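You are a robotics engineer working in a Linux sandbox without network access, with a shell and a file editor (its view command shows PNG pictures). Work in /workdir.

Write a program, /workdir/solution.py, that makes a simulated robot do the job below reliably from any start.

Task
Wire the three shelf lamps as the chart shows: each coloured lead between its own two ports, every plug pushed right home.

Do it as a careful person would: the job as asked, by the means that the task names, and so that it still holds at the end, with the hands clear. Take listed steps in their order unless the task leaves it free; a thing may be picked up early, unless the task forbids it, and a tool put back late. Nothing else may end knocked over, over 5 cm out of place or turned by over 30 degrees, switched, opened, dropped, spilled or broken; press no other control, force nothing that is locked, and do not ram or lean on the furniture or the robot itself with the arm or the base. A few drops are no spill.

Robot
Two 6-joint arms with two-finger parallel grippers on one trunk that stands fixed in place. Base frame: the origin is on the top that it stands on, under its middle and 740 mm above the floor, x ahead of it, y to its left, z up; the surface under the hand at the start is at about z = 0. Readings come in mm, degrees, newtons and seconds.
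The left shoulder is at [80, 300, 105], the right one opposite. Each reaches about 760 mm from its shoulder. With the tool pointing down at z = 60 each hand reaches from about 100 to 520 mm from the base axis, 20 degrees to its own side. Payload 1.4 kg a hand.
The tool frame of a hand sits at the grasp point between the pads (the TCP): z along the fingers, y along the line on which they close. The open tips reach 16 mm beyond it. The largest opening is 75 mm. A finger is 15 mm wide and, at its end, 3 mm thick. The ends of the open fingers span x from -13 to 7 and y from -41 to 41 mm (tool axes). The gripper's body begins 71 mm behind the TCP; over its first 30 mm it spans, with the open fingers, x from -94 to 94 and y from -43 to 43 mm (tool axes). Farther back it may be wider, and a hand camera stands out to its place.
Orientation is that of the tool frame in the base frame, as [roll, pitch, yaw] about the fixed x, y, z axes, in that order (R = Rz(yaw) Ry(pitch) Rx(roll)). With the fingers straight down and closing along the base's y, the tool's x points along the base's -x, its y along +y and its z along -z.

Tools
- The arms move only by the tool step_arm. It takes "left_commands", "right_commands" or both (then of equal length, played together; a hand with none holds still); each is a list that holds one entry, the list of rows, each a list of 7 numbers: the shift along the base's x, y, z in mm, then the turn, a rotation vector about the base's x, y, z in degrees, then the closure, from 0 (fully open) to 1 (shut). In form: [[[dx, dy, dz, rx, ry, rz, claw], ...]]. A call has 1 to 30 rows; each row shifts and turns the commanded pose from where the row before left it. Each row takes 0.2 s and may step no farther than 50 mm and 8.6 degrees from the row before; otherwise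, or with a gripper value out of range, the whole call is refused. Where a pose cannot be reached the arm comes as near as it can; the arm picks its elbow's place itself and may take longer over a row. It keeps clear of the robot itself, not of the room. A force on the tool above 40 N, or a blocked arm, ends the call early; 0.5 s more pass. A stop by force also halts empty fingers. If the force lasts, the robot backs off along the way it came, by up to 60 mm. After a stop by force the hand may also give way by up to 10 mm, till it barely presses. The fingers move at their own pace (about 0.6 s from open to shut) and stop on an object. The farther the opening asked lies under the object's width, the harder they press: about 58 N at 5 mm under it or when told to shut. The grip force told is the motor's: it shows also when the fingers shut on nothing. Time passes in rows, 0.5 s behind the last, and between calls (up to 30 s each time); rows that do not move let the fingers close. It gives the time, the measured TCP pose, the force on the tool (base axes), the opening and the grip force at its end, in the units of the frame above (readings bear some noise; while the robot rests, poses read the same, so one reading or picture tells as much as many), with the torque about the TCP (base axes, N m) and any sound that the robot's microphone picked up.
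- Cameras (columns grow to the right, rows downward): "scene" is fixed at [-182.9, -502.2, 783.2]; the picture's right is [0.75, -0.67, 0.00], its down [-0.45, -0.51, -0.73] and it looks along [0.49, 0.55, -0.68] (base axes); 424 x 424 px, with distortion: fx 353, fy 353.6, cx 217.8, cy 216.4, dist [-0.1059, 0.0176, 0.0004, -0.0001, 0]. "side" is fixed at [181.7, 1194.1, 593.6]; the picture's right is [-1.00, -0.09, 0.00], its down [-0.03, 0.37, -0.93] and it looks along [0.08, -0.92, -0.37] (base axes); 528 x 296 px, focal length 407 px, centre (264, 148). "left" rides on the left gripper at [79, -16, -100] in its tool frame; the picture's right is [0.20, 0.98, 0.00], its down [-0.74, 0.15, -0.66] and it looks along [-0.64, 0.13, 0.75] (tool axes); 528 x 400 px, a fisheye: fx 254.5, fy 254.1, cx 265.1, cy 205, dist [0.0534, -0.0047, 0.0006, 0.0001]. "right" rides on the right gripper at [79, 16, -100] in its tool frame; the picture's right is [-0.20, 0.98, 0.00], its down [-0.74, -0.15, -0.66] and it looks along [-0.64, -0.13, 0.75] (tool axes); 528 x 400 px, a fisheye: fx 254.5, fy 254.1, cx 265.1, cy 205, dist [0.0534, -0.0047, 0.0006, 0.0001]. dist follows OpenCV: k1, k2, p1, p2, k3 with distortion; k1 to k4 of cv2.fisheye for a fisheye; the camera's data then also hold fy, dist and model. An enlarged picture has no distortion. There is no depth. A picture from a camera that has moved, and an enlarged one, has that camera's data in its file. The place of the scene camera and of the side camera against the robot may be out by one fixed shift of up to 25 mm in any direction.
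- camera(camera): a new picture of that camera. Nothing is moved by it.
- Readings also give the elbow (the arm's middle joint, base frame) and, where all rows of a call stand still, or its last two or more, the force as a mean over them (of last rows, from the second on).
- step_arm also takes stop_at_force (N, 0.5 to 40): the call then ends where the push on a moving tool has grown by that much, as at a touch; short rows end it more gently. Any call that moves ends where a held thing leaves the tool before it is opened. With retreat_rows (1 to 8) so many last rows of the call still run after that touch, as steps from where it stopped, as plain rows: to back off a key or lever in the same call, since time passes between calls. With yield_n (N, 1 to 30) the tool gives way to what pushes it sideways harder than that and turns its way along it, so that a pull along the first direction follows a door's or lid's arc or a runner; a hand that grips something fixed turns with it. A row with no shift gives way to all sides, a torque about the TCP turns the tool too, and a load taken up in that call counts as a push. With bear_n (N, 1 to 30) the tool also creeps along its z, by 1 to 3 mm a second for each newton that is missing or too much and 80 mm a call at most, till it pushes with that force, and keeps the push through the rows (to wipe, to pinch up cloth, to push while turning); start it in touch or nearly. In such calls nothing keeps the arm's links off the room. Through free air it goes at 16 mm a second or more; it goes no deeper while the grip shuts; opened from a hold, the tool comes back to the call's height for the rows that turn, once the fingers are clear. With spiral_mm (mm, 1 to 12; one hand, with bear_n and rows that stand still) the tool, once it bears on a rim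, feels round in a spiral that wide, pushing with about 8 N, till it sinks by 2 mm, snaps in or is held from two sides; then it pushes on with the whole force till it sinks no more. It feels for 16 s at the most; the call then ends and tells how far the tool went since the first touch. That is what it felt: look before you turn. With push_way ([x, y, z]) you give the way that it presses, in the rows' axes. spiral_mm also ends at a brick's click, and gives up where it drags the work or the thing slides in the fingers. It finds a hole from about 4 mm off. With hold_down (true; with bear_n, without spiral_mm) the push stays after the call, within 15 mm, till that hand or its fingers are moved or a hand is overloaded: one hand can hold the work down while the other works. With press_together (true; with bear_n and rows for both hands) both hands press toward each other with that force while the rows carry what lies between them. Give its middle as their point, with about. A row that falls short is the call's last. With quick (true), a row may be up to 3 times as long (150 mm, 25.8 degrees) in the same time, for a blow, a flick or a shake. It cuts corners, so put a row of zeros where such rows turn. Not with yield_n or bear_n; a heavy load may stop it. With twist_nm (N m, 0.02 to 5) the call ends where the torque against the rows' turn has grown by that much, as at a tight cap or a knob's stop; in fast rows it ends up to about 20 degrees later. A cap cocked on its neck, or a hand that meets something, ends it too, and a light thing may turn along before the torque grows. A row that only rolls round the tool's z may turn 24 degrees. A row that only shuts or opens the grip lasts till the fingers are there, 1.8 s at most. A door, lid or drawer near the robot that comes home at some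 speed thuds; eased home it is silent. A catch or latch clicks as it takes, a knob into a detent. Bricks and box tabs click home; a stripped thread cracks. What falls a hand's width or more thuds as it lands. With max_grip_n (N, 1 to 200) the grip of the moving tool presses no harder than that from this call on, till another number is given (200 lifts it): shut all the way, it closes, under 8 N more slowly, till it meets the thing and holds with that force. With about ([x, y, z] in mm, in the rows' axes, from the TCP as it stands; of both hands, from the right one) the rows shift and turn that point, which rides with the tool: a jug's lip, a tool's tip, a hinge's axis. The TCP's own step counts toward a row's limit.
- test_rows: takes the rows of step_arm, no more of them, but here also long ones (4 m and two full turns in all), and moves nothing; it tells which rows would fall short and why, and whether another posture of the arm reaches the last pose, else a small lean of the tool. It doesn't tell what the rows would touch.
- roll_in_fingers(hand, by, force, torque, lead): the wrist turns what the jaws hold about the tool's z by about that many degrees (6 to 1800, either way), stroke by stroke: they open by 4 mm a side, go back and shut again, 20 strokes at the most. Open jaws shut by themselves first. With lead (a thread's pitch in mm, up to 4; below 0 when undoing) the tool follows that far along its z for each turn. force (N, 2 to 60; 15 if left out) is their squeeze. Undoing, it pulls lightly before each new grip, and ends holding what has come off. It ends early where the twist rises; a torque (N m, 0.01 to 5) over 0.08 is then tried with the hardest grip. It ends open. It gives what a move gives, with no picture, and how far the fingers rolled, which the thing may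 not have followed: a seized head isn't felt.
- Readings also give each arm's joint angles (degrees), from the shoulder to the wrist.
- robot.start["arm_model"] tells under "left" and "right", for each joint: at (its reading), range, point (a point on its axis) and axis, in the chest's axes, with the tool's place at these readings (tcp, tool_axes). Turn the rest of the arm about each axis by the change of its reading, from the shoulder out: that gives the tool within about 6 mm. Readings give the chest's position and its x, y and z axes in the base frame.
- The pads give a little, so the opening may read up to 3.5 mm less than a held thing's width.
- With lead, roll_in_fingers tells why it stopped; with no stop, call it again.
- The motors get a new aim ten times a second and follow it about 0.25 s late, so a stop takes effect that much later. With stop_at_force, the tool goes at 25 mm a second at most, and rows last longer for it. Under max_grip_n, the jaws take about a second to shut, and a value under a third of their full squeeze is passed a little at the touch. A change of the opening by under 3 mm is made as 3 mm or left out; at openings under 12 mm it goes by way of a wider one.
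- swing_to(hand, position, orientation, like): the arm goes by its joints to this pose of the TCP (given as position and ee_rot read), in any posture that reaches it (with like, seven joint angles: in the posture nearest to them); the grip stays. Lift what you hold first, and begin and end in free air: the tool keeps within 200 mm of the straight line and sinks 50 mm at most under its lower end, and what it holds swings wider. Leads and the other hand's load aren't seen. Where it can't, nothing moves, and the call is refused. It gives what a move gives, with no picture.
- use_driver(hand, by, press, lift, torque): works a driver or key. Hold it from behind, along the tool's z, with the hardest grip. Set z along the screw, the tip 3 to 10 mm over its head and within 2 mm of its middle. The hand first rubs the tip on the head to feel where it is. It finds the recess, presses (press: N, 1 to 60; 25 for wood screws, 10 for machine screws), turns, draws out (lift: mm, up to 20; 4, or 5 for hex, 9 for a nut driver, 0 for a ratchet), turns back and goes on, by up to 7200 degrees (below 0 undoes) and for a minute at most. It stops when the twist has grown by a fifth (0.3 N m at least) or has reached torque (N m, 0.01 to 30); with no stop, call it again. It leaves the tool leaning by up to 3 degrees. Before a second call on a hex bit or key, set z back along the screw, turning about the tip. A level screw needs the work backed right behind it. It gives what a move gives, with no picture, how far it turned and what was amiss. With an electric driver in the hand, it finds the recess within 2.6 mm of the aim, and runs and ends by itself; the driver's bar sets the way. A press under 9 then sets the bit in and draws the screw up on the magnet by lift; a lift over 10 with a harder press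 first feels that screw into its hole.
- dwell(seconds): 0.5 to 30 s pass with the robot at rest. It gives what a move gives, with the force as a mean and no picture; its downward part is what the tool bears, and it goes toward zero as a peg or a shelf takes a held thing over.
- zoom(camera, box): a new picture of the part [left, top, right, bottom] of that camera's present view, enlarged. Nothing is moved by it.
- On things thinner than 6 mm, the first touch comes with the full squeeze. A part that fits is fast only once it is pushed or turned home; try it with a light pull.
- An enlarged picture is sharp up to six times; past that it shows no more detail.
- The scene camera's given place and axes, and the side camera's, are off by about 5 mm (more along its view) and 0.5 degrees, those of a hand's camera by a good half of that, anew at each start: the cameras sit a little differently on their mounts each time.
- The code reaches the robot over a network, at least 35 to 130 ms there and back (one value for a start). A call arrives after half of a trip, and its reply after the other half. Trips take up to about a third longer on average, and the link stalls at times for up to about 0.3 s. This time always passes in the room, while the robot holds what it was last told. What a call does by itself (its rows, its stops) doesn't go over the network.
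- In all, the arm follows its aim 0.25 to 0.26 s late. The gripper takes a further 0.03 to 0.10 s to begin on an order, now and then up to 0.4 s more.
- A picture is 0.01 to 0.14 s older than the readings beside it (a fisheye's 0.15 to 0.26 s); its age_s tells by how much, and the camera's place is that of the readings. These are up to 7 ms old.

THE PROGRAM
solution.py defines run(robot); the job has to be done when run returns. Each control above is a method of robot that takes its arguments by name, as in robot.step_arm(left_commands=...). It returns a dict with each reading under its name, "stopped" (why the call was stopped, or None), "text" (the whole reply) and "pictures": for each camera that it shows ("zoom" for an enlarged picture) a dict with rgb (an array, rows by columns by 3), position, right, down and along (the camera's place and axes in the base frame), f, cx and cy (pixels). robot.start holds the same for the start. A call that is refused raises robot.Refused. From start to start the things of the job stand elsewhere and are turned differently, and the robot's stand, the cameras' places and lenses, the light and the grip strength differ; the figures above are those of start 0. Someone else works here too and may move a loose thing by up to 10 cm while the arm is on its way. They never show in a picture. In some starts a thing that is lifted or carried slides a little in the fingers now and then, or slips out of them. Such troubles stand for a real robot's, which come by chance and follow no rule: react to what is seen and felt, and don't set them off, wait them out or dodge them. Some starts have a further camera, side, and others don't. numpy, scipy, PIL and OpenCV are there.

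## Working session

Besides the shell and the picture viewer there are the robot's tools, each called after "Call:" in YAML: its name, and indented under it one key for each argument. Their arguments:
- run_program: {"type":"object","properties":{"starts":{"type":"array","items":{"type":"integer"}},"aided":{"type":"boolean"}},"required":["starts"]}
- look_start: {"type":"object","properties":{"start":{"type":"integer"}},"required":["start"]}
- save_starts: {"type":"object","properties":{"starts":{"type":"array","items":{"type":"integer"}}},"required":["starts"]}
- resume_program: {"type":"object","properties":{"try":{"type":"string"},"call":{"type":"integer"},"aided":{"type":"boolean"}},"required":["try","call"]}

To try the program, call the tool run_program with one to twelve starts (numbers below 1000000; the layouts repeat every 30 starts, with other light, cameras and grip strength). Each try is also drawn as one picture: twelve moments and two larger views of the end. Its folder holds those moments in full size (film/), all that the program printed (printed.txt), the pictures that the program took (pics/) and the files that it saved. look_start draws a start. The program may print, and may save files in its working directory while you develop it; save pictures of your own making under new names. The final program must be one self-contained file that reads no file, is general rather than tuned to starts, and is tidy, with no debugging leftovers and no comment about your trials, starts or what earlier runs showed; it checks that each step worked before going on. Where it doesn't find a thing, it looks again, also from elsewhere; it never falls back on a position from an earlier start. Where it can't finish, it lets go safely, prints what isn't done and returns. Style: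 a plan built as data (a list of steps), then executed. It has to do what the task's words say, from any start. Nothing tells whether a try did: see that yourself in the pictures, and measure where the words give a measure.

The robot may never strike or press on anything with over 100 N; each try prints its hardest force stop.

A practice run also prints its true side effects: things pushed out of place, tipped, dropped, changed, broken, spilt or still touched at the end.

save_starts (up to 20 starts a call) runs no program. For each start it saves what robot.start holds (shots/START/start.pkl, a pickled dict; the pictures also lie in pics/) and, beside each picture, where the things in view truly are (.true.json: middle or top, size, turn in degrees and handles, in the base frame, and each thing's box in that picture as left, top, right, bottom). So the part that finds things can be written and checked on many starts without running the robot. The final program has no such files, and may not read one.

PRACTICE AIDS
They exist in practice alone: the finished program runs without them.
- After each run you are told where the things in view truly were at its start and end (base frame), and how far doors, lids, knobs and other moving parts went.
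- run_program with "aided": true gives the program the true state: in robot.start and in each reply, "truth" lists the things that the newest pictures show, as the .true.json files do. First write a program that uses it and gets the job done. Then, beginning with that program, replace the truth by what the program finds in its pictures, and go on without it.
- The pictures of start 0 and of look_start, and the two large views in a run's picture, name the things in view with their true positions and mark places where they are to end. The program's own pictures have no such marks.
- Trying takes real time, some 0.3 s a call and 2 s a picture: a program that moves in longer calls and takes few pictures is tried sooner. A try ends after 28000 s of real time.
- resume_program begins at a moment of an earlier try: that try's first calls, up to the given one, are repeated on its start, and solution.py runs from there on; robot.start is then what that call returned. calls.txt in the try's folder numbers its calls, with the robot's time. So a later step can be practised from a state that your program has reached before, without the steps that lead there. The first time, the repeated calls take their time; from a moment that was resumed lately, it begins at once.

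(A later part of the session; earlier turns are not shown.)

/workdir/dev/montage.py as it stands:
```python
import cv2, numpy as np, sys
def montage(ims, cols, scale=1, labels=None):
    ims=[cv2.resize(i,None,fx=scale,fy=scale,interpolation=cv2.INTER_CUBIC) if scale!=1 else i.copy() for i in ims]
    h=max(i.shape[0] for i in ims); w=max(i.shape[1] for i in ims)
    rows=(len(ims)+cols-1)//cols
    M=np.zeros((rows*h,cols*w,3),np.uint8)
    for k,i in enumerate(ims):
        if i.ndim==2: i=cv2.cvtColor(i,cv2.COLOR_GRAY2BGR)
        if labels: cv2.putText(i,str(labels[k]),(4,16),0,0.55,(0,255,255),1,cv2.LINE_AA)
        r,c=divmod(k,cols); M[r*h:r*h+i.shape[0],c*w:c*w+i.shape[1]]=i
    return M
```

View /workdir/dev/s0.png

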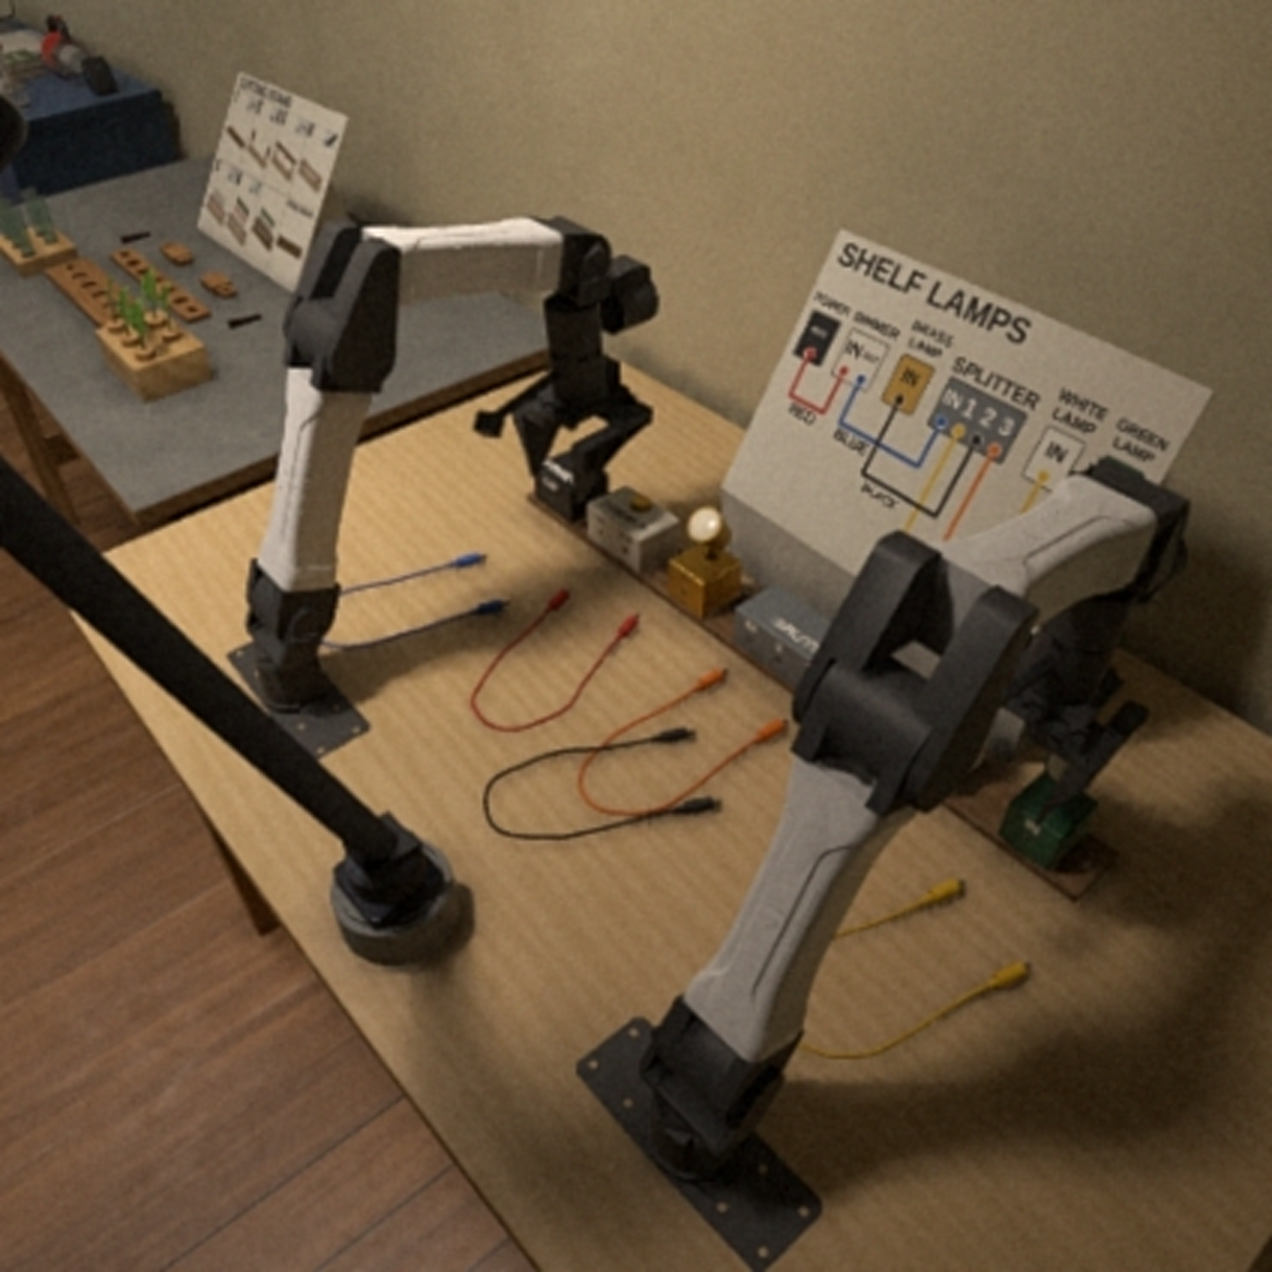

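View /workdir/dev/scenes0.png

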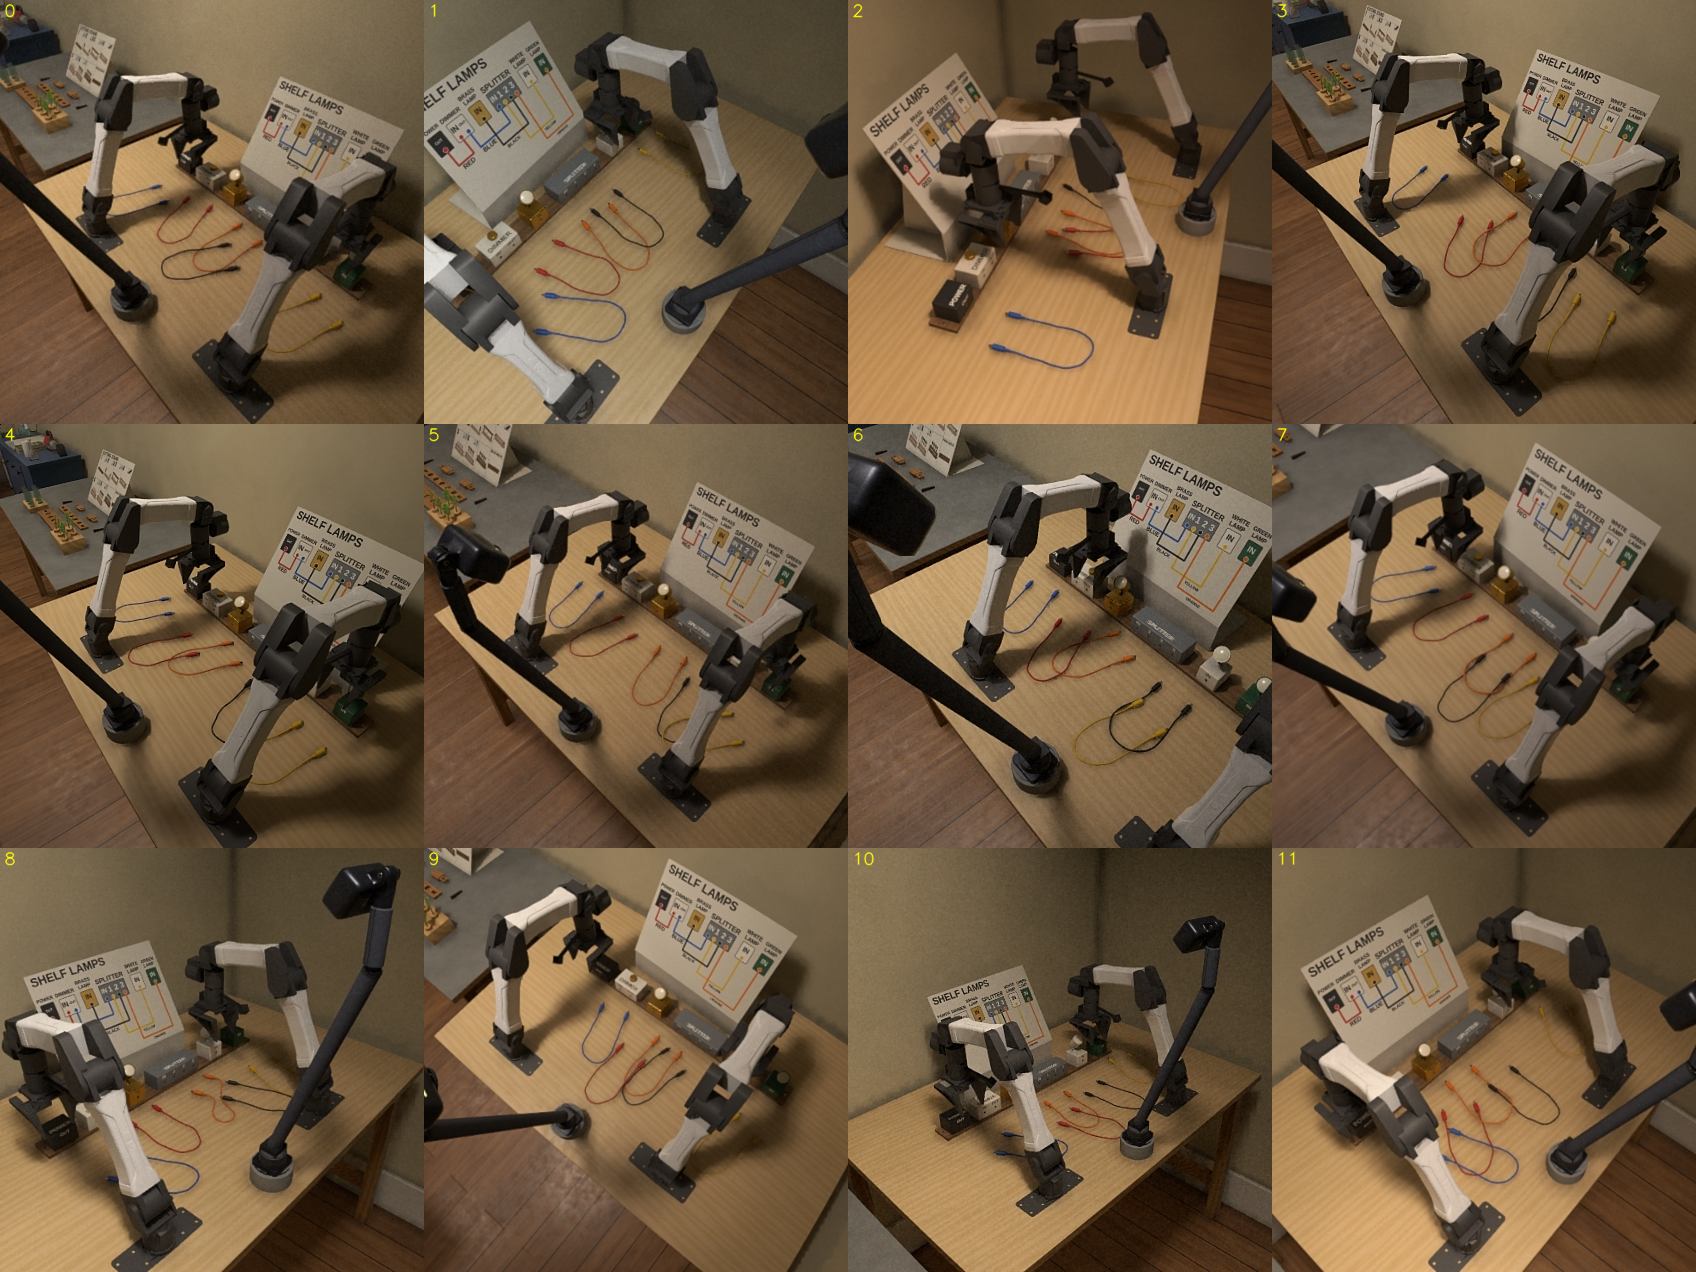

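View /workdir/dev/scenes12.png

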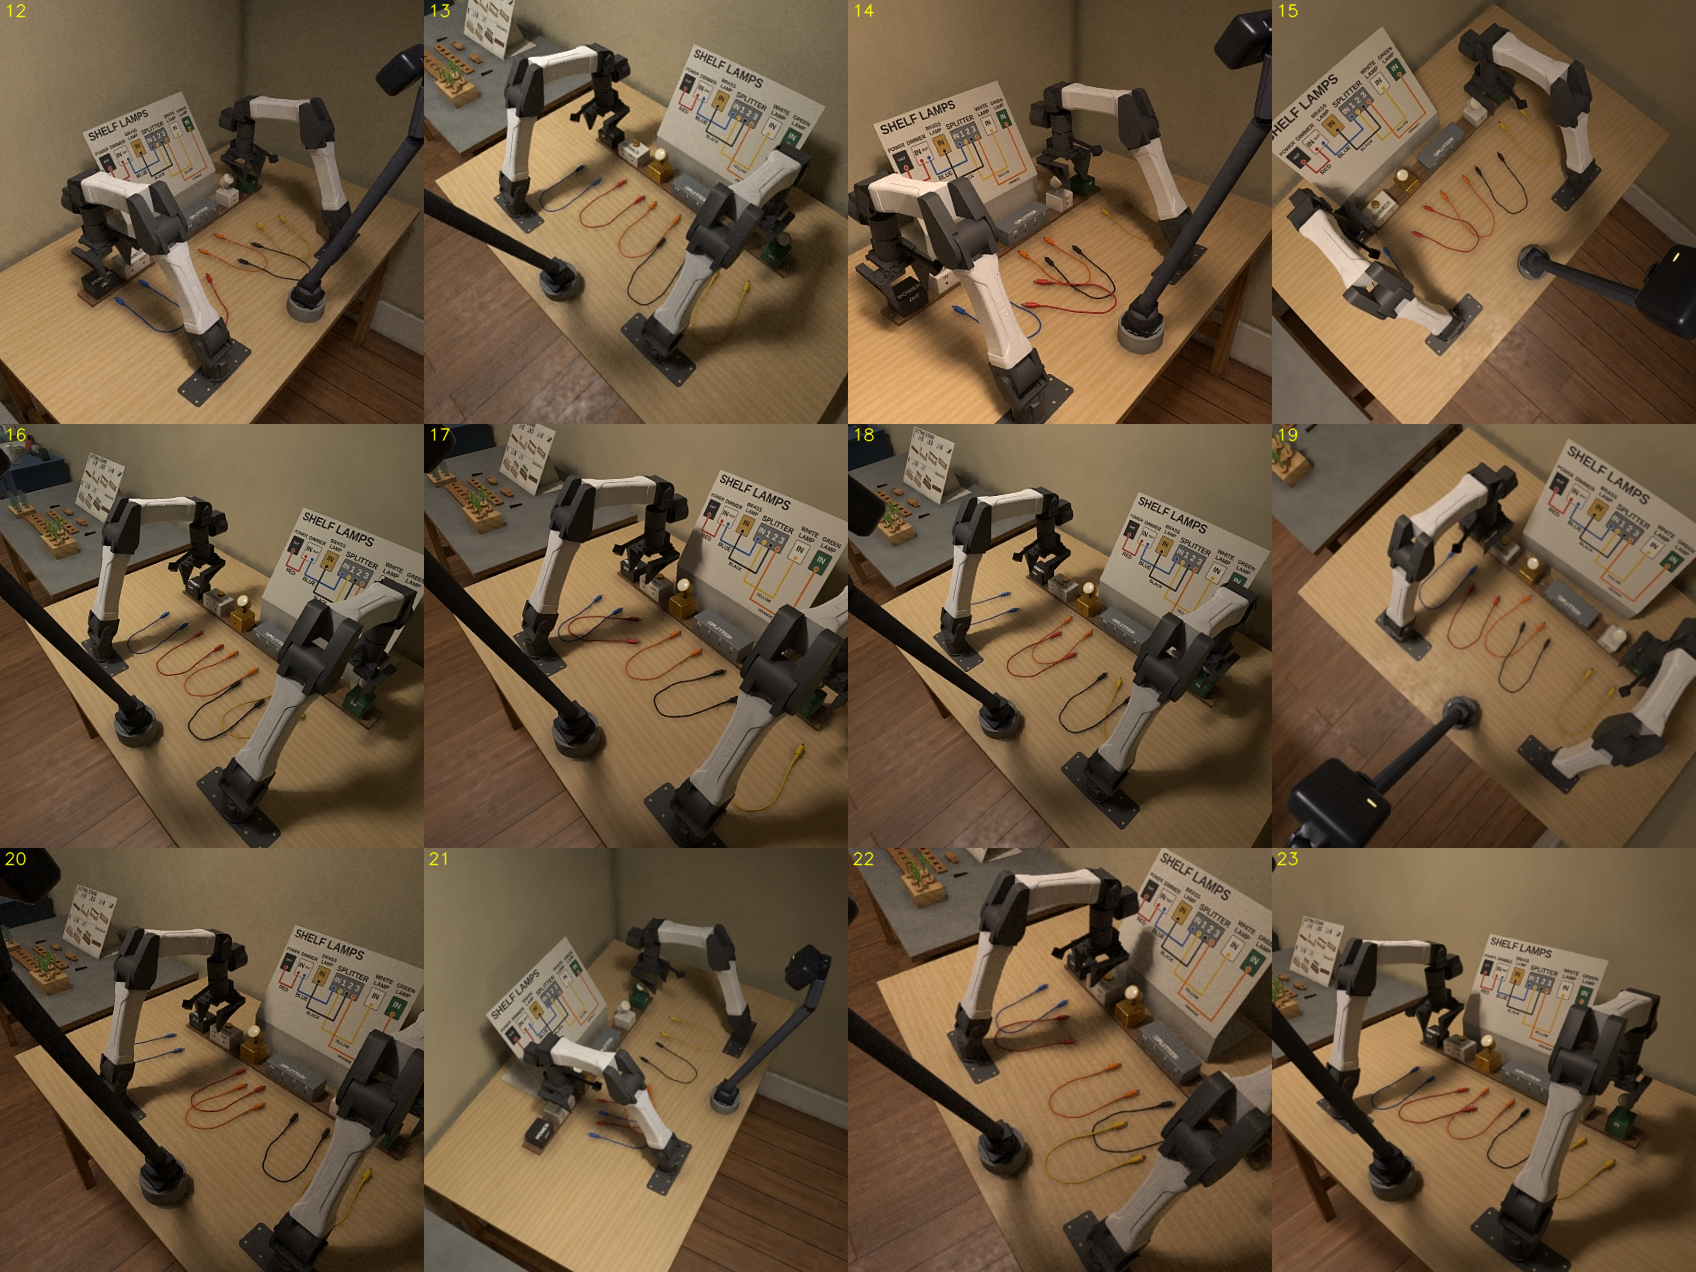

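```bash
cd /workdir; python3 -c "
import json,pickle,glob,numpy as np
for k in range(30):
    d=pickle.load(open(f'shots/{k}/start.pkl','rb'))
    T={}
    for f in glob.glob(f'shots/{k}/pics/*.true.json'):
        for t in json.load(open(f))['things']:
            T[(t['name'],tuple(t['centre']))]=t
    s=''
    for (n,c),t in sorted(T.items()):
        if 'plug' in n: s+=f\"{n[:3]}({c[0]:.0f},{c[1]:.0f},{c[2]:.0f}|{t['yaw']+90:.0f}) \"
        elif 'lead' not in n: s+=f\"[{n} {c} {t.get('yaw')}] \"
    print(k,list(d['pictures']),d['left_position'],d['right_position'],d['chest position'],'\n   ',s)
"
```

```text
0 ['scene', 'right', 'left', 'side'] [399.3, 293.1, 116.0] [399.3, -292.5, 122.7] [0.1, -0.2, 104.9] 
    bla(267,-83,7|-28) bla(309,-5,7|-26) blu(284,269,7|-19) blu(313,355,7|-19) ora(385,-62,7|-3) ora(389,28,7|-3) red(349,230,7|19) red(378,145,7|19) [wiring chart (633.0, -34.0, 178.0) -92.0] yel(337,-378,7|-16) yel(362,-291,7|-16) 
1 ['scene', 'right', 'left', 'side'] [399.9, 292.1, 115.3] [400.5, -292.5, 122.4] [0.1, 0.1, 104.9] 
    bla(345,-182,6|-4) bla(351,-92,6|-4) blu(234,236,7|31) blu(280,159,7|31) ora(322,-132,7|-14) ora(344,-45,7|-14) red(342,126,7|15) red(364,39,7|15) [wiring chart (643.0, -82.0, 178.0) -86.0] yel(382,-354,7|2) yel(386,-444,7|2) 
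2 ['scene', 'right', 'left', 'side'] [398.4, 292.0, 116.6] [400.3, -292.5, 123.3] [-0.2, 0.2, 105.0] 
    bla(334,-128,7|-24) bla(371,-46,7|-24) blu(339,523,7|1) blu(340,433,7|1) ora(335,64,7|-9) ora(348,153,7|-9) red(274,205,7|12) red(308,128,6|13) [wiring chart (649.0, 116.0, 178.0) -91.0] yel(231,-152,7|-4) yel(238,-63,7|-4) 
3 ['scene', 'right', 'left', 'side'] [400.0, 292.0, 115.7] [398.2, -293.6, 122.4] [0.2, 0.0, 105.1] 
    bla(333,-140,7|18) bla(360,-226,7|18) blu(284,392,7|21) blu(316,308,7|21) ora(374,30,7|5) ora(382,-59,7|5) red(244,108,7|38) red(299,37,7|38) [wiring chart (638.0, 67.0, 178.0) -86.0] yel(309,-287,7|18) yel(337,-373,7|18) 
4 ['scene', 'right', 'left', 'side'] [399.0, 292.6, 115.3] [401.5, -291.8, 122.8] [-0.1, 0.0, 105.0] 
    bla(339,-78,7|15) bla(362,-165,7|15) blu(321,327,7|-23) blu(356,410,7|-23) ora(356,4,7|-22) ora(390,87,7|-22) red(278,110,7|-21) red(311,194,7|-21) [wiring chart (637.0, -66.0, 178.0) -91.0] yel(334,-344,7|-7) yel(345,-255,7|-7) 
5 ['scene', 'right', 'left', 'side'] [399.7, 292.6, 116.1] [398.6, -292.2, 122.7] [-0.0, -0.1, 105.0] 
    bla(315,-114,7|13) bla(336,-202,7|11) blu(354,419,7|12) blu(373,331,7|12) ora(339,26,7|16) ora(364,-61,7|16) red(323,121,7|-16) red(347,208,7|-16) [wiring chart (632.0, -1.0, 178.0) -92.0] yel(264,-341,6|-35) yel(313,-266,7|-36) 
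6 ['scene', 'right', 'left', 'side'] [400.7, 292.7, 115.1] [399.6, -292.9, 122.6] [-0.1, 0.0, 104.9] 
    bla(352,-24,7|3) bla(357,-113,7|3) blu(345,476,7|20) blu(376,391,7|20) ora(364,82,7|-19) ora(396,166,7|-19) red(308,295,7|20) red(339,211,6|19) [wiring chart (647.0, 167.0, 178.0) -92.0] yel(263,-113,7|-13) yel(283,-25,7|-13) 
7 ['scene', 'right', 'left', 'side'] [398.9, 291.8, 115.4] [399.9, -293.6, 122.5] [-0.1, 0.1, 105.1] 
    bla(272,16,7|4) bla(278,-73,7|4) blu(333,280,7|-31) blu(379,357,7|-31) ora(370,-77,7|-1) ora(371,13,7|-1) red(365,110,7|-16) red(389,196,7|-16) [wiring chart (634.0, 37.0, 178.0) -93.0] yel(303,-217,7|-12) yel(322,-129,7|-12) 
8 ['scene', 'right', 'left', 'side'] [400.3, 293.0, 115.8] [399.4, -293.3, 122.1] [-0.0, -0.0, 105.1] 
    bla(275,-163,7|20) bla(315,-233,7|22) blu(264,253,7|28) blu(306,173,7|28) ora(356,-128,7|21) ora(388,-212,7|21) red(388,91,7|1) red(390,1,7|1) [wiring chart (647.0, -55.0, 178.0) -93.0] yel(294,-420,7|-13) yel(318,-333,7|-21) 
9 ['scene', 'right', 'left', 'side'] [400.0, 292.8, 116.0] [399.8, -292.5, 122.6] [0.1, 0.1, 105.2] 
    bla(331,-166,7|-20) bla(361,-81,6|-19) blu(354,181,7|17) blu(381,95,7|17) ora(372,-125,7|0) ora(372,-35,7|0) red(278,-50,7|-3) red(280,40,7|-1) [wiring chart (645.0, -14.0, 178.0) -93.0] yel(300,-465,7|-15) yel(323,-378,7|-15) 
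10 ['scene', 'right', 'left', 'side'] [399.1, 291.7, 115.7] [400.1, -291.8, 122.8] [-0.2, 0.2, 105.0] 
    bla(297,-122,7|11) bla(315,-210,7|11) blu(274,293,7|35) blu(326,219,7|35) ora(349,-73,7|-6) ora(359,16,7|-6) red(242,64,7|16) red(267,-22,7|13) [wiring chart (650.0, 3.0, 178.0) -89.0] yel(360,-444,7|-17) yel(387,-358,7|-17) 
11 ['scene', 'right', 'left', 'side'] [399.2, 292.0, 115.3] [398.8, -293.1, 122.5] [-0.0, 0.1, 104.9] 
    bla(290,-148,7|-3) bla(294,-58,7|-3) blu(253,189,7|16) blu(276,113,7|15) ora(374,-72,7|-10) ora(389,16,7|-10) red(285,20,7|-29) red(333,97,6|-35) [wiring chart (652.0, -34.0, 178.0) -91.0] yel(321,-459,7|-35) yel(373,-386,7|-35) 
12 ['scene', 'right', 'left', 'side'] [400.0, 291.9, 116.1] [399.2, -292.3, 122.5] [0.0, -0.1, 105.0] 
    bla(238,-40,7|9) bla(255,-129,6|12) blu(398,304,7|1) blu(400,214,7|1) ora(360,1,7|8) ora(372,-88,7|8) red(272,80,7|-31) red(318,157,7|-27) [wiring chart (645.0, -74.0, 178.0) -89.0] yel(267,-297,7|-23) yel(303,-215,7|-20) 
13 ['scene', 'right', 'left', 'side'] [398.9, 291.5, 116.0] [400.0, -293.7, 122.7] [0.0, 0.0, 105.0] 
    bla(288,-103,7|8) bla(301,-192,7|8) blu(308,204,7|0) blu(308,294,7|0) ora(365,7,7|8) ora(377,-82,7|8) red(355,53,7|-4) red(362,143,7|-4) [wiring chart (637.0, -54.0, 178.0) -89.0] yel(319,-277,7|16) yel(343,-363,7|16) 
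14 ['scene', 'right', 'left', 'side'] [398.6, 292.1, 108.0] [400.2, -291.9, 132.5] [-0.1, 0.2, 105.1] 
    bla(301,-165,7|-17) bla(326,-79,6|-18) blu(371,193,7|4) blu(377,103,7|4) ora(384,-148,7|-9) ora(397,-59,7|-7) red(253,76,6|34) red(286,-3,7|29) [wiring chart (651.0, -87.0, 178.0) -91.0] yel(320,-451,7|-17) yel(346,-365,7|-17) 
15 ['scene', 'right', 'left', 'side'] [400.5, 291.8, 116.5] [400.5, -292.1, 122.7] [-0.2, 0.1, 105.1] 
    bla(310,-199,7|-16) bla(334,-112,7|-16) blu(370,280,7|-12) blu(390,368,7|-12) ora(341,-62,7|-12) ora(359,25,6|-10) red(336,174,6|21) red(369,91,6|17) [wiring chart (642.0, 59.0, 178.0) -91.0] yel(366,-379,7|-10) yel(381,-290,7|-10) 
16 ['scene', 'right', 'left', 'side'] [399.9, 291.8, 116.1] [399.5, -292.3, 123.1] [0.0, 0.1, 105.1] 
    bla(286,-49,7|2) bla(289,-138,6|2) blu(310,338,7|9) blu(325,249,7|9) ora(357,-44,7|-1) ora(359,45,7|-1) red(339,185,7|3) red(344,95,7|3) [wiring chart (641.0, -94.0, 178.0) -89.0] yel(333,-234,7|-18) yel(361,-148,7|-18) 
17 ['scene', 'right', 'left', 'side'] [398.9, 291.5, 115.7] [400.0, -292.9, 122.5] [-0.0, 0.1, 105.0] 
    bla(358,-145,7|-19) bla(387,-59,7|-19) blu(310,385,7|18) blu(323,299,7|6) ora(390,28,7|-2) ora(393,117,7|-2) red(280,166,7|-44) red(342,238,7|-43) [wiring chart (641.0, 75.0, 178.0) -88.0] yel(342,-244,7|14) yel(363,-331,7|14) 
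18 ['scene', 'right', 'left', 'side'] [399.6, 292.4, 116.1] [399.8, -294.5, 122.8] [0.0, 0.0, 105.1] 
    bla(298,-196,6|-7) bla(302,-92,7|-2) blu(291,305,7|-19) blu(321,390,7|-19) ora(391,140,7|3) ora(395,51,7|2) red(291,26,7|-13) red(319,120,7|-12) [wiring chart (632.0, -71.0, 178.0) -90.0] yel(317,-142,7|21) yel(352,-226,7|24) 
19 ['scene', 'right', 'left', 'side'] [400.3, 292.7, 115.7] [398.9, -291.8, 122.7] [0.0, 0.2, 105.0] 
    bla(323,31,6|21) bla(335,-60,7|12) blu(358,365,7|2) blu(360,275,7|2) ora(361,-11,7|0) ora(400,81,7|-10) red(312,235,7|13) red(333,147,7|13) [wiring chart (641.0, 14.0, 178.0) -86.0] yel(348,-217,7|2) yel(352,-307,7|2) 
20 ['scene', 'right', 'left', 'side'] [397.1, 291.8, 115.9] [400.8, -292.6, 122.5] [0.1, 0.1, 105.0] 
    bla(367,-69,7|11) bla(384,-157,7|11) blu(329,367,7|-21) blu(361,451,7|-21) ora(331,23,7|-13) ora(351,110,7|-13) red(383,68,7|-10) red(398,157,7|-10) [wiring chart (643.0, 35.0, 178.0) -92.0] yel(337,-206,7|7) yel(348,-295,7|7) 
21 ['scene', 'right', 'left', 'side'] [398.8, 292.0, 117.9] [399.3, -292.9, 123.7] [-0.0, 0.2, 105.0] 
    bla(309,-121,7|-11) bla(327,-32,7|-11) blu(326,321,7|11) blu(343,233,7|10) ora(250,73,7|-49) ora(366,119,6|-32) red(329,270,6|23) red(371,193,7|18) [wiring chart (638.0, 73.0, 178.0) -91.0] yel(314,-174,7|3) yel(318,-264,7|3) 
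22 ['scene', 'right', 'left', 'side'] [399.4, 292.3, 115.2] [398.4, -292.4, 122.2] [0.0, 0.1, 105.1] 
    bla(355,-176,7|-19) bla(383,-91,7|-19) blu(336,414,7|9) blu(350,325,7|8) ora(331,-23,7|-7) ora(343,67,7|-7) red(291,194,7|-22) red(322,279,7|-20) [wiring chart (641.0, 167.0, 178.0) -88.0] yel(238,-165,7|-12) yel(256,-76,7|-12) 
23 ['scene', 'right', 'left', 'side'] [397.6, 292.5, 114.5] [400.2, -293.4, 121.8] [0.0, 0.1, 105.0] 
    bla(375,-87,7|1) bla(377,-177,7|1) blu(316,222,7|4) blu(318,299,7|4) ora(375,56,7|3) ora(379,-34,7|3) red(290,35,7|-31) red(339,110,7|-32) [wiring chart (637.0, 90.0, 178.0) -90.0] yel(353,-345,7|-14) yel(375,-258,7|-14) 
24 ['scene', 'right', 'left', 'side'] [400.3, 292.1, 115.1] [400.1, -293.2, 122.3] [0.0, -0.0, 105.3] 
    bla(300,-196,7|12) bla(316,-284,7|9) blu(258,84,7|-4) blu(264,174,7|-4) ora(306,-71,7|34) ora(356,-145,7|33) red(349,103,7|27) red(390,23,7|27) [wiring chart (655.0, -119.0, 178.0) -90.0] yel(366,-407,7|-10) yel(379,-317,7|-11) 
25 ['scene', 'right', 'left', 'side'] [399.6, 291.7, 125.0] [398.8, -292.1, 125.7] [0.1, -0.1, 105.0] 
    bla(380,-210,7|0) bla(380,-120,7|0) blu(281,177,7|-26) blu(321,258,7|-26) ora(352,-35,7|-4) ora(358,55,7|-4) red(329,10,7|-4) red(335,100,7|-4) [wiring chart (640.0, 8.0, 178.0) -92.0] yel(314,-237,7|16) yel(338,-323,7|16) 
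26 ['scene', 'right', 'left', 'side'] [398.9, 293.0, 115.8] [400.1, -293.3, 122.6] [0.0, 0.0, 105.2] 
    bla(318,-98,7|2) bla(320,-187,6|2) blu(298,264,6|13) blu(304,347,6|7) ora(373,-47,7|-11) ora(389,41,7|-11) red(302,99,7|-23) red(340,179,6|-23) [wiring chart (636.0, 108.0, 178.0) -89.0] yel(379,-238,7|-1) yel(381,-148,7|-1) 
27 ['scene', 'right', 'left', 'side'] [399.5, 292.4, 114.3] [398.8, -292.9, 121.9] [-0.0, -0.0, 104.9] 
    bla(268,-150,7|-3) bla(273,-60,7|-3) blu(377,307,7|-11) blu(394,395,7|-11) ora(351,-27,7|-23) ora(387,56,7|-23) red(361,261,7|8) red(374,172,7|8) [wiring chart (638.0, -26.0, 178.0) -86.0] yel(341,-373,7|-19) yel(370,-287,7|-19) 
28 ['scene', 'right', 'left', 'side'] [399.8, 292.1, 115.6] [399.2, -292.2, 122.6] [-0.1, -0.1, 105.0] 
    bla(246,41,6|5) bla(253,-47,7|5) blu(254,314,7|37) blu(309,243,7|38) ora(329,97,7|7) ora(340,7,7|7) red(342,188,7|-34) red(392,263,7|-34) [wiring chart (648.0, 108.0, 178.0) -88.0] yel(330,-176,7|31) yel(377,-253,7|31) 
29 ['scene', 'right', 'left', 'side'] [399.4, 291.4, 115.4] [400.6, -292.8, 122.5] [-0.1, 0.0, 105.0] 
    bla(379,-221,7|-11) bla(395,-135,7|-6) blu(292,313,7|-23) blu(328,395,7|-23) ora(318,35,7|27) ora(340,-47,6|31) red(311,147,7|-18) red(338,232,7|-18) [wiring chart (631.0, 47.0, 178.0) -89.0] yel(354,-290,7|23) yel(390,-373,7|23) 
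```

```bash
cd /workdir; cat > dev/base.py <<'E'
import numpy as np, pickle, cv2, time
from scipy.spatial.transform import Rotation as Rot
def rpy(a): return Rot.from_euler('xyz',a,degrees=True).as_matrix()
def rv(v): return Rot.from_rotvec(np.asarray(v,float),degrees=True).as_matrix()
def torv(R): return Rot.from_matrix(R).as_rotvec(degrees=True)
DOWN=np.diag([-1.,1.,-1.])
class X:
    def __init__(s,robot):
        s.r=robot; s.last=robot.start; s.log=[]
        s.claw={'left':0,'right':0}
    def pose(s,h): return np.array(s.last[h+'_position']), rpy(s.last[h+'_ee_rot'])
    def rows(s,h,dp,dr,claw=None,step=30,n=None):
        if claw is not None: s.claw[h]=claw
        n=n or int(max(1,np.ceil(np.linalg.norm(dp)/step),np.ceil(np.linalg.norm(dr)/6)))
        return [[*(np.array(dp)/n).tolist(),*(np.array(dr)/n).tolist(),s.claw[h]]]*n
    def step(s,h,rows,tag='',**k):
        s.last=s.r.step_arm(**{h+'_commands':[rows]},**k)
        L=s.last
        print(tag,h,'t',L['time'],'p',L[h+'_position'],'r',L[h+'_ee_rot'],'F',L[h+'_contact_force'],'gap',L[h+'_finger_gap'],L['stopped'],list(L.get('pictures',{})))
        return L
    def go(s,h,p,R,claw=None,tag='',**k):
        p0,R0=s.pose(h)
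        return s.step(h,s.rows(h,np.array(p)-p0,torv(R@R0.T),claw),tag=f'go {np.round(p,1)}',**k)
    def save(s,name,L):
        pickle.dump(L,open(name+'.pkl','wb'))
    def cam(s,c,name):
        L=s.r.camera(camera=c); s.save(name,(s.last,L)); return L
    def zoom(s,c,box,name):
        L=s.r.zoom(camera=c,box=box); s.save(name,(s.last,L)); return L
E
cat dev/base.py > solution.py; cat >> solution.py <<'E'
def run(robot):
    x=X(robot)
    L=x.go('left',[330,230,120],DOWN); print(L['text']); print(L.keys())
    x.step('left',[[0,0,0,0,0,0,0]]*2,'still')
    x.step('left',[[0,0,0,0,0,0,0]]*2,'still')
    x.go('left',[330,230,120],DOWN)
    x.go('left',[330,230,120],DOWN)
    L=x.cam('left','a1'); print(L['text'],L.keys())
    x.go('left',[380,230,60],DOWN)
    x.cam('left','a2')
    L=x.zoom('left',[132,50,396,250],'a3'); print(L['text'],L.keys())
    x.go('left',[380,100,60],DOWN)
    x.cam('left','a4')
    x.go('left',[380,0,60],DOWN)
    x.cam('left','a5')
    x.zoom('left',[132,50,396,250],'a6')
    x.go('left',[300,50,200],rv([0,-30,0])@DOWN)
    x.cam('left','a7')
    x.zoom('left',[132,150,396,350],'a8')
    x.go('left',[300,300,200],DOWN)
    x.go('right',[380,-230,60],DOWN)
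    x.cam('right','a9')
    x.go('right',[337,-378,60],DOWN)
    x.cam('right','a10')
    x.zoom('right',[200,150,330,280],'a11')
    x.go('right',[200,-450,200],DOWN)
    x.zoom('scene',[240,70,410,240],'a12')
    x.zoom('scene',[160,140,400,300],'a13')
E
```

```text
(no output)
```

Call:
run_program:
  starts: [0]
  aided: true

```text
start 0: the program ran to its end; ended at 20 s after 26 calls; force stops 0; side effects: none; picture: runs/003_start0/film.png
truly, at the start (base frame, mm): red lead middle [256.0, 151.0, 3.0]; red barrel plug middle [349.0, 230.0, 7.0], turned -71.0 degrees; red barrel plug middle [378.0, 145.0, 7.0], turned -71.0 degrees; blue lead middle [191.0, 348.0, 3.0]; blue barrel plug middle [313.0, 355.0, 7.0], turned -109.0 degrees; blue barrel plug middle [284.0, 269.0, 7.0], turned -109.0 degrees; yellow lead middle [240.0, -303.0, 3.0]; yellow barrel plug middle [362.0, -291.0, 7.0], turned -106.0 degrees; yellow barrel plug middle [337.0, -378.0, 7.0], turned -106.0 degrees; black lead middle [187.0, 9.0, 4.0]; black barrel plug middle [309.0, -5.0, 7.0], turned -116.0 degrees; black barrel plug middle [267.0, -83.0, 7.0], turned -118.0 degrees; orange lead middle [273.0, -13.0, 3.0]; orange barrel plug middle [389.0, 28.0, 7.0], turned -93.0 degrees; orange barrel plug middle [385.0, -62.0, 7.0], turned -93.0 degrees; wiring chart middle [633.0, -34.0, 178.0], turned -92.0 degrees
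truly, at the end (base frame, mm): red lead middle [256.0, 151.0, 3.0]; red barrel plug middle [349.0, 230.0, 7.0], turned -71.0 degrees; red barrel plug middle [378.0, 145.0, 7.0], turned -71.0 degrees; blue lead middle [191.0, 348.0, 3.0]; blue barrel plug middle [313.0, 355.0, 7.0], turned -109.0 degrees; blue barrel plug middle [284.0, 269.0, 7.0], turned -109.0 degrees; yellow lead middle [240.0, -303.0, 3.0]; yellow barrel plug middle [362.0, -291.0, 7.0], turned -106.0 degrees; yellow barrel plug middle [337.0, -378.0, 7.0], turned -106.0 degrees; black lead middle [187.0, 9.0, 4.0]; black barrel plug middle [309.0, -5.0, 7.0], turned -116.0 degrees; black barrel plug middle [267.0, -83.0, 7.0], turned -118.0 degrees; orange lead middle [273.0, -13.0, 3.0]; orange barrel plug middle [389.0, 28.0, 7.0], turned -93.0 degrees; orange barrel plug middle [385.0, -62.0, 7.0], turned -93.0 degrees; wiring chart middle [633.0, -34.0, 178.0], turned -92.0 degrees
11.0]
left_elbow: [135.0, 283.9, 363.2]
right_position: [399.4, -292.2, 122.6]
right_ee_rot: [178.8, -0.5, 179.6]
right_contact_force: [-0.3, -0.1, 0.0]
right_wrist_torque: [-0.04, -0.02, 0.01]
right_finger_gap: 75.0
right_finger_force: 0.1
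right_joint angles: [0.6, 25.6, 0.0, 73.8, 81.1, 88.8, 1.0]
right_elbow: [194.0, -299.0, 342.9]
left joints allow a turn about the tool's z of: [140.0, -110.0]
chest position: [0.1, -0.2, 104.9]
chest axes: [[1.0, 0.0, 0.0], [0.0, 1.0, 0.0], [0.0, 0.0, 1.0]]
dict_keys(['stopped', 'text', 'time', 'left_position', 'left_ee_rot', 'left_contact_force', 'left_wrist_torque', 'left_finger_gap', 'left_finger_force', 'left_joint angles', 'left_elbow', 'right_position', 'right_ee_rot', 'right_contact_force', 'right_wrist_torque', 'right_finger_gap', 'right_finger_force', 'right_joint angles', 'right_elbow', "left joints allow a turn about the tool's z of", 'chest position', 'chest axes', 'truth', 'pictures'])
still left t 2.5 p [328.7, 230.0, 116.4] r [-179.6, -2.1, 179.4] F [6.6, -0.5, 2.6] gap 75.0 None []
still left t 3.5 p [328.6, 230.0, 116.4] r [-179.6, -2.1, 179.4] F [7.0, -0.7, 2.3] gap 75.0 None []
go [330 230 120] left t 4.3 p [329.3, 230.1, 121.1] r [-179.9, 0.2, 180.0] F [5.7, -0.6, 1.6] gap 75.0 None []
go [330 230 120] left t 5.1 p [330.3, 230.1, 120.6] r [-180.0, 0.5, -179.8] F [3.6, 0.9, 1.9] gap 75.0 None []
taken dict_keys(['stopped', 'text', 'taken', 'truth', 'pictures'])
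go [380 230  60] left t 6.6 p [369.5, 227.8, 64.3] r [179.7, -0.1, -179.1] F [-4.5, -0.6, -0.8] gap 75.0 None []
1.63 times; it has an f, cx and cy of its own dict_keys(['stopped', 'text', '1.63 times; it has an f, cx and cy of its own', 'truth', 'pictures'])
go [380 100  60] left t 8.4 p [393.1, 102.0, 60.2] r [-179.2, 2.7, 178.6] F [-7.2, 4.4, -2.3] gap 75.0 None []
go [380   0  60] left t 10.0 p [380.4, -4.0, 59.7] r [179.4, 0.7, 178.9] F [-7.9, 6.3, -3.7] gap 75.0 None []
go [300  50 200] left t 12.1 p [300.6, 46.6, 197.0] r [-178.5, 26.9, -178.7] F [4.0, -2.7, 4.0] gap 75.0 None []
go [300 300 200] left t 14.5 p [299.9, 271.8, 196.4] r [178.2, 6.6, -177.2] F [-5.2, 0.2, -5.1] gap 75.0 None []
go [ 380 -230   60] right t 16.0 p [376.6, -237.6, 63.9] r [-179.8, -1.9, -179.4] F [4.4, -0.6, 3.8] gap 75.0 None []
go [ 337 -378   60] right t 17.7 p [345.9, -368.1, 53.7] r [179.0, 1.4, 178.0] F [5.4, -0.7, -0.2] gap 75.0 None []
go [ 200 -450  200] right t 20.1 p [220.7, -436.0, 173.6] r [179.5, 0.6, -179.5] F [-0.4, 1.3, -4.0] gap 75.0 None []
```

```bash
cd /workdir; ls runs/003_start0 runs/003_start0/*/; cat runs/003_start0/calls.txt | head -30; head -c 900 runs/003_start0/printed.txt; cat > dev/show.py <<'E'
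import sys,pickle,glob,cv2,numpy as np
sys.path.insert(0,'/workdir/dev')
from montage import montage
d=sys.argv[1]; names=sys.argv[2].split(','); cols=int(sys.argv[3]) if len(sys.argv)>3 else 2; sc=float(sys.argv[4]) if len(sys.argv)>4 else 1
ims=[]
for n in names:
    last,L=pickle.load(open(glob.glob(f'{d}/**/{n}.pkl',recursive=True)[0],'rb'))
    p=list(L['pictures'].values())[0]
    print(n,p['rgb'].shape,{k:v for k,v in p.items() if k in('f','cx','cy','position','age_s')})
    ims.append(p['rgb'][...,::-1].copy())
cv2.imwrite('/workdir/dev/v.png',montage(ims,cols,sc,names))
E
python3 dev/show.py runs/003_start0 a1,a2,a3,a4,a5,a6,a7,a8,a9,a10,a11,a12 3
```

```text
runs/003_start0:
a1.pkl
a10.pkl
a11.pkl
a12.pkl
a13.pkl
a2.pkl
a3.pkl
a4.pkl
a5.pkl
a6.pkl
a7.pkl
a8.pkl
a9.pkl
calls.txt
film
film.png
pics
printed.txt
solution.py

runs/003_start0/film/:
00_0s.png
01_0s.png
02_5s.png
03_5s.png
04_5s.png
05_10s.png
06_10s.png
07_16s.png
08_16s.png
09_16s.png
10_20s.png
11_20s.png

runs/003_start0/pics/:
000_left.json
000_left.png
000_right.json
000_right.png
000_scene.json
000_scene.png
000_side.json
000_side.png
007_left.json
007_left.png
009_left.json
009_left.png
010_zoom.json
010_zoom.png
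012_left.json
012_left.png
014_left.json
014_left.png
015_zoom.json
015_zoom.png
018_left.json
018_left.png
019_zoom.json
019_zoom.png
023_right.json
023_right.png
025_right.json
025_right.png
026_zoom.json
026_zoom.png
028_zoom.json
028_zoom.png
029_zoom.json
029_zoom.png
1 1.4 s step_arm
2 2.5 s step_arm
3 3.5 s step_arm
4 4.3 s step_arm
5 5.1 s step_arm
6 5.2 s camera
7 6.6 s step_arm
8 6.7 s camera
9 6.8 s zoom
10 8.4 s step_arm
11 8.6 s camera
12 10.0 s step_arm
13 10.1 s camera
14 10.2 s zoom
15 12.1 s step_arm
16 12.2 s camera
17 12.3 s zoom
18 14.5 s step_arm
19 16.0 s step_arm
20 16.1 s camera
21 17.7 s step_arm
22 17.8 s camera
23 18.0 s zoom
24 20.1 s step_arm
25 20.2 s zoom
26 20.3 s zoom
go [330 230 120] left t 1.4 p [327.8, 230.7, 117.5] r [-179.5, -2.3, 178.8] F [5.9, -1.6, 1.6] gap 75.0 None []
time: 1.4
left_position: [327.8, 230.7, 117.5]
left_ee_rot: [-179.5, -2.3, 178.8]
left_contact_force: [5.9, -1.6, 1.6]
left_wrist_torque: [-0.05, 0.08, -0.1]
left_finger_gap: 75.0
left_finger_force: 0.0
left_joint angles: [12.2, 12.4, 0.0, 93.0, 76.8, 89.0, 11.0]
left_elbow: [135.0, 283.9, 363.2]
right_position: [399.4, -292.2, 122.6]
right_ee_rot: [178.8, -0.5, 179.6]
right_contact_force: [-0.3, -0.1, 0.0]
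right_wrist_torque: [-0.04, -0.02, 0.01]
right_finger_gap: 75.0
right_finger_force: 0.1
right_joint angles: [0.6, 25.6, 0.0, 73.8, 81.1, 88.8, 1.0]
right_elbow: [194.0, -299.0, 342.9]
left joints allow a turn about the tool's z of: [140.0, -110.0]
chest position: [0.1, -0.2, 104.9]
chest axes: [[1.0, 0.0, 0.0], [0.0, 1.0, 0.0], [0.0, 0.0, 1.0]]
dict_keys(['stopped', 'text', a1 (400, 528, 3) {'position': array([250.7, 214.7, 219.8]), 'f': 254.5, 'cx': 265.1, 'cy': 205.0, 'age_s': 0.212}
a2 (400, 528, 3) {'position': array([291.9, 210.4, 163.9]), 'f': 254.5, 'cx': 265.1, 'cy': 205.0, 'age_s': 0.217}
a3 (528, 528, 3) {'position': array([292.3, 210.3, 163.6]), 'f': 414.4, 'cx': 266.4, 'cy': 379.1, 'age_s': 0.213}
a4 (400, 528, 3) {'position': array([309. ,  89.2, 157. ]), 'f': 254.5, 'cx': 265.1, 'cy': 205.0, 'age_s': 0.217}
a5 (400, 528, 3) {'position': array([300.9, -18.8, 159.7]), 'f': 254.5, 'cx': 265.1, 'cy': 205.0, 'age_s': 0.232}
a6 (528, 528, 3) {'position': array([300.8, -18.4, 160.1]), 'f': 414.4, 'cx': 266.4, 'cy': 379.1, 'age_s': 0.219}
a7 (400, 528, 3) {'position': array([185.4,  31.3, 249.8]), 'f': 254.5, 'cx': 265.1, 'cy': 205.0, 'age_s': 0.209}
a8 (528, 528, 3) {'position': array([185.8,  31.3, 249.3]), 'f': 421.5, 'cx': 266.5, 'cy': 168.6, 'age_s': 0.206}
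a9 (400, 528, 3) {'position': array([ 301.7, -221.6,  166.5]), 'f': 254.5, 'cx': 265.1, 'cy': 205.0, 'age_s': 0.234}
a10 (400, 528, 3) {'position': array([ 265.5, -352.2,  152.6]), 'f': 254.5, 'cx': 265.1, 'cy': 205.0, 'age_s': 0.248}
a11 (528, 528, 3) {'position': array([ 265.4, -353. ,  152.9]), 'f': 988.4, 'cx': 264.3, 'cy': 221.9, 'age_s': 0.245}
a12 (424, 424, 3) {'position': array([-182.9, -502.2,  783.2]), 'f': 830.3, 'cx': -52.3, 'cy': 364.6, 'age_s': 0.024}
```

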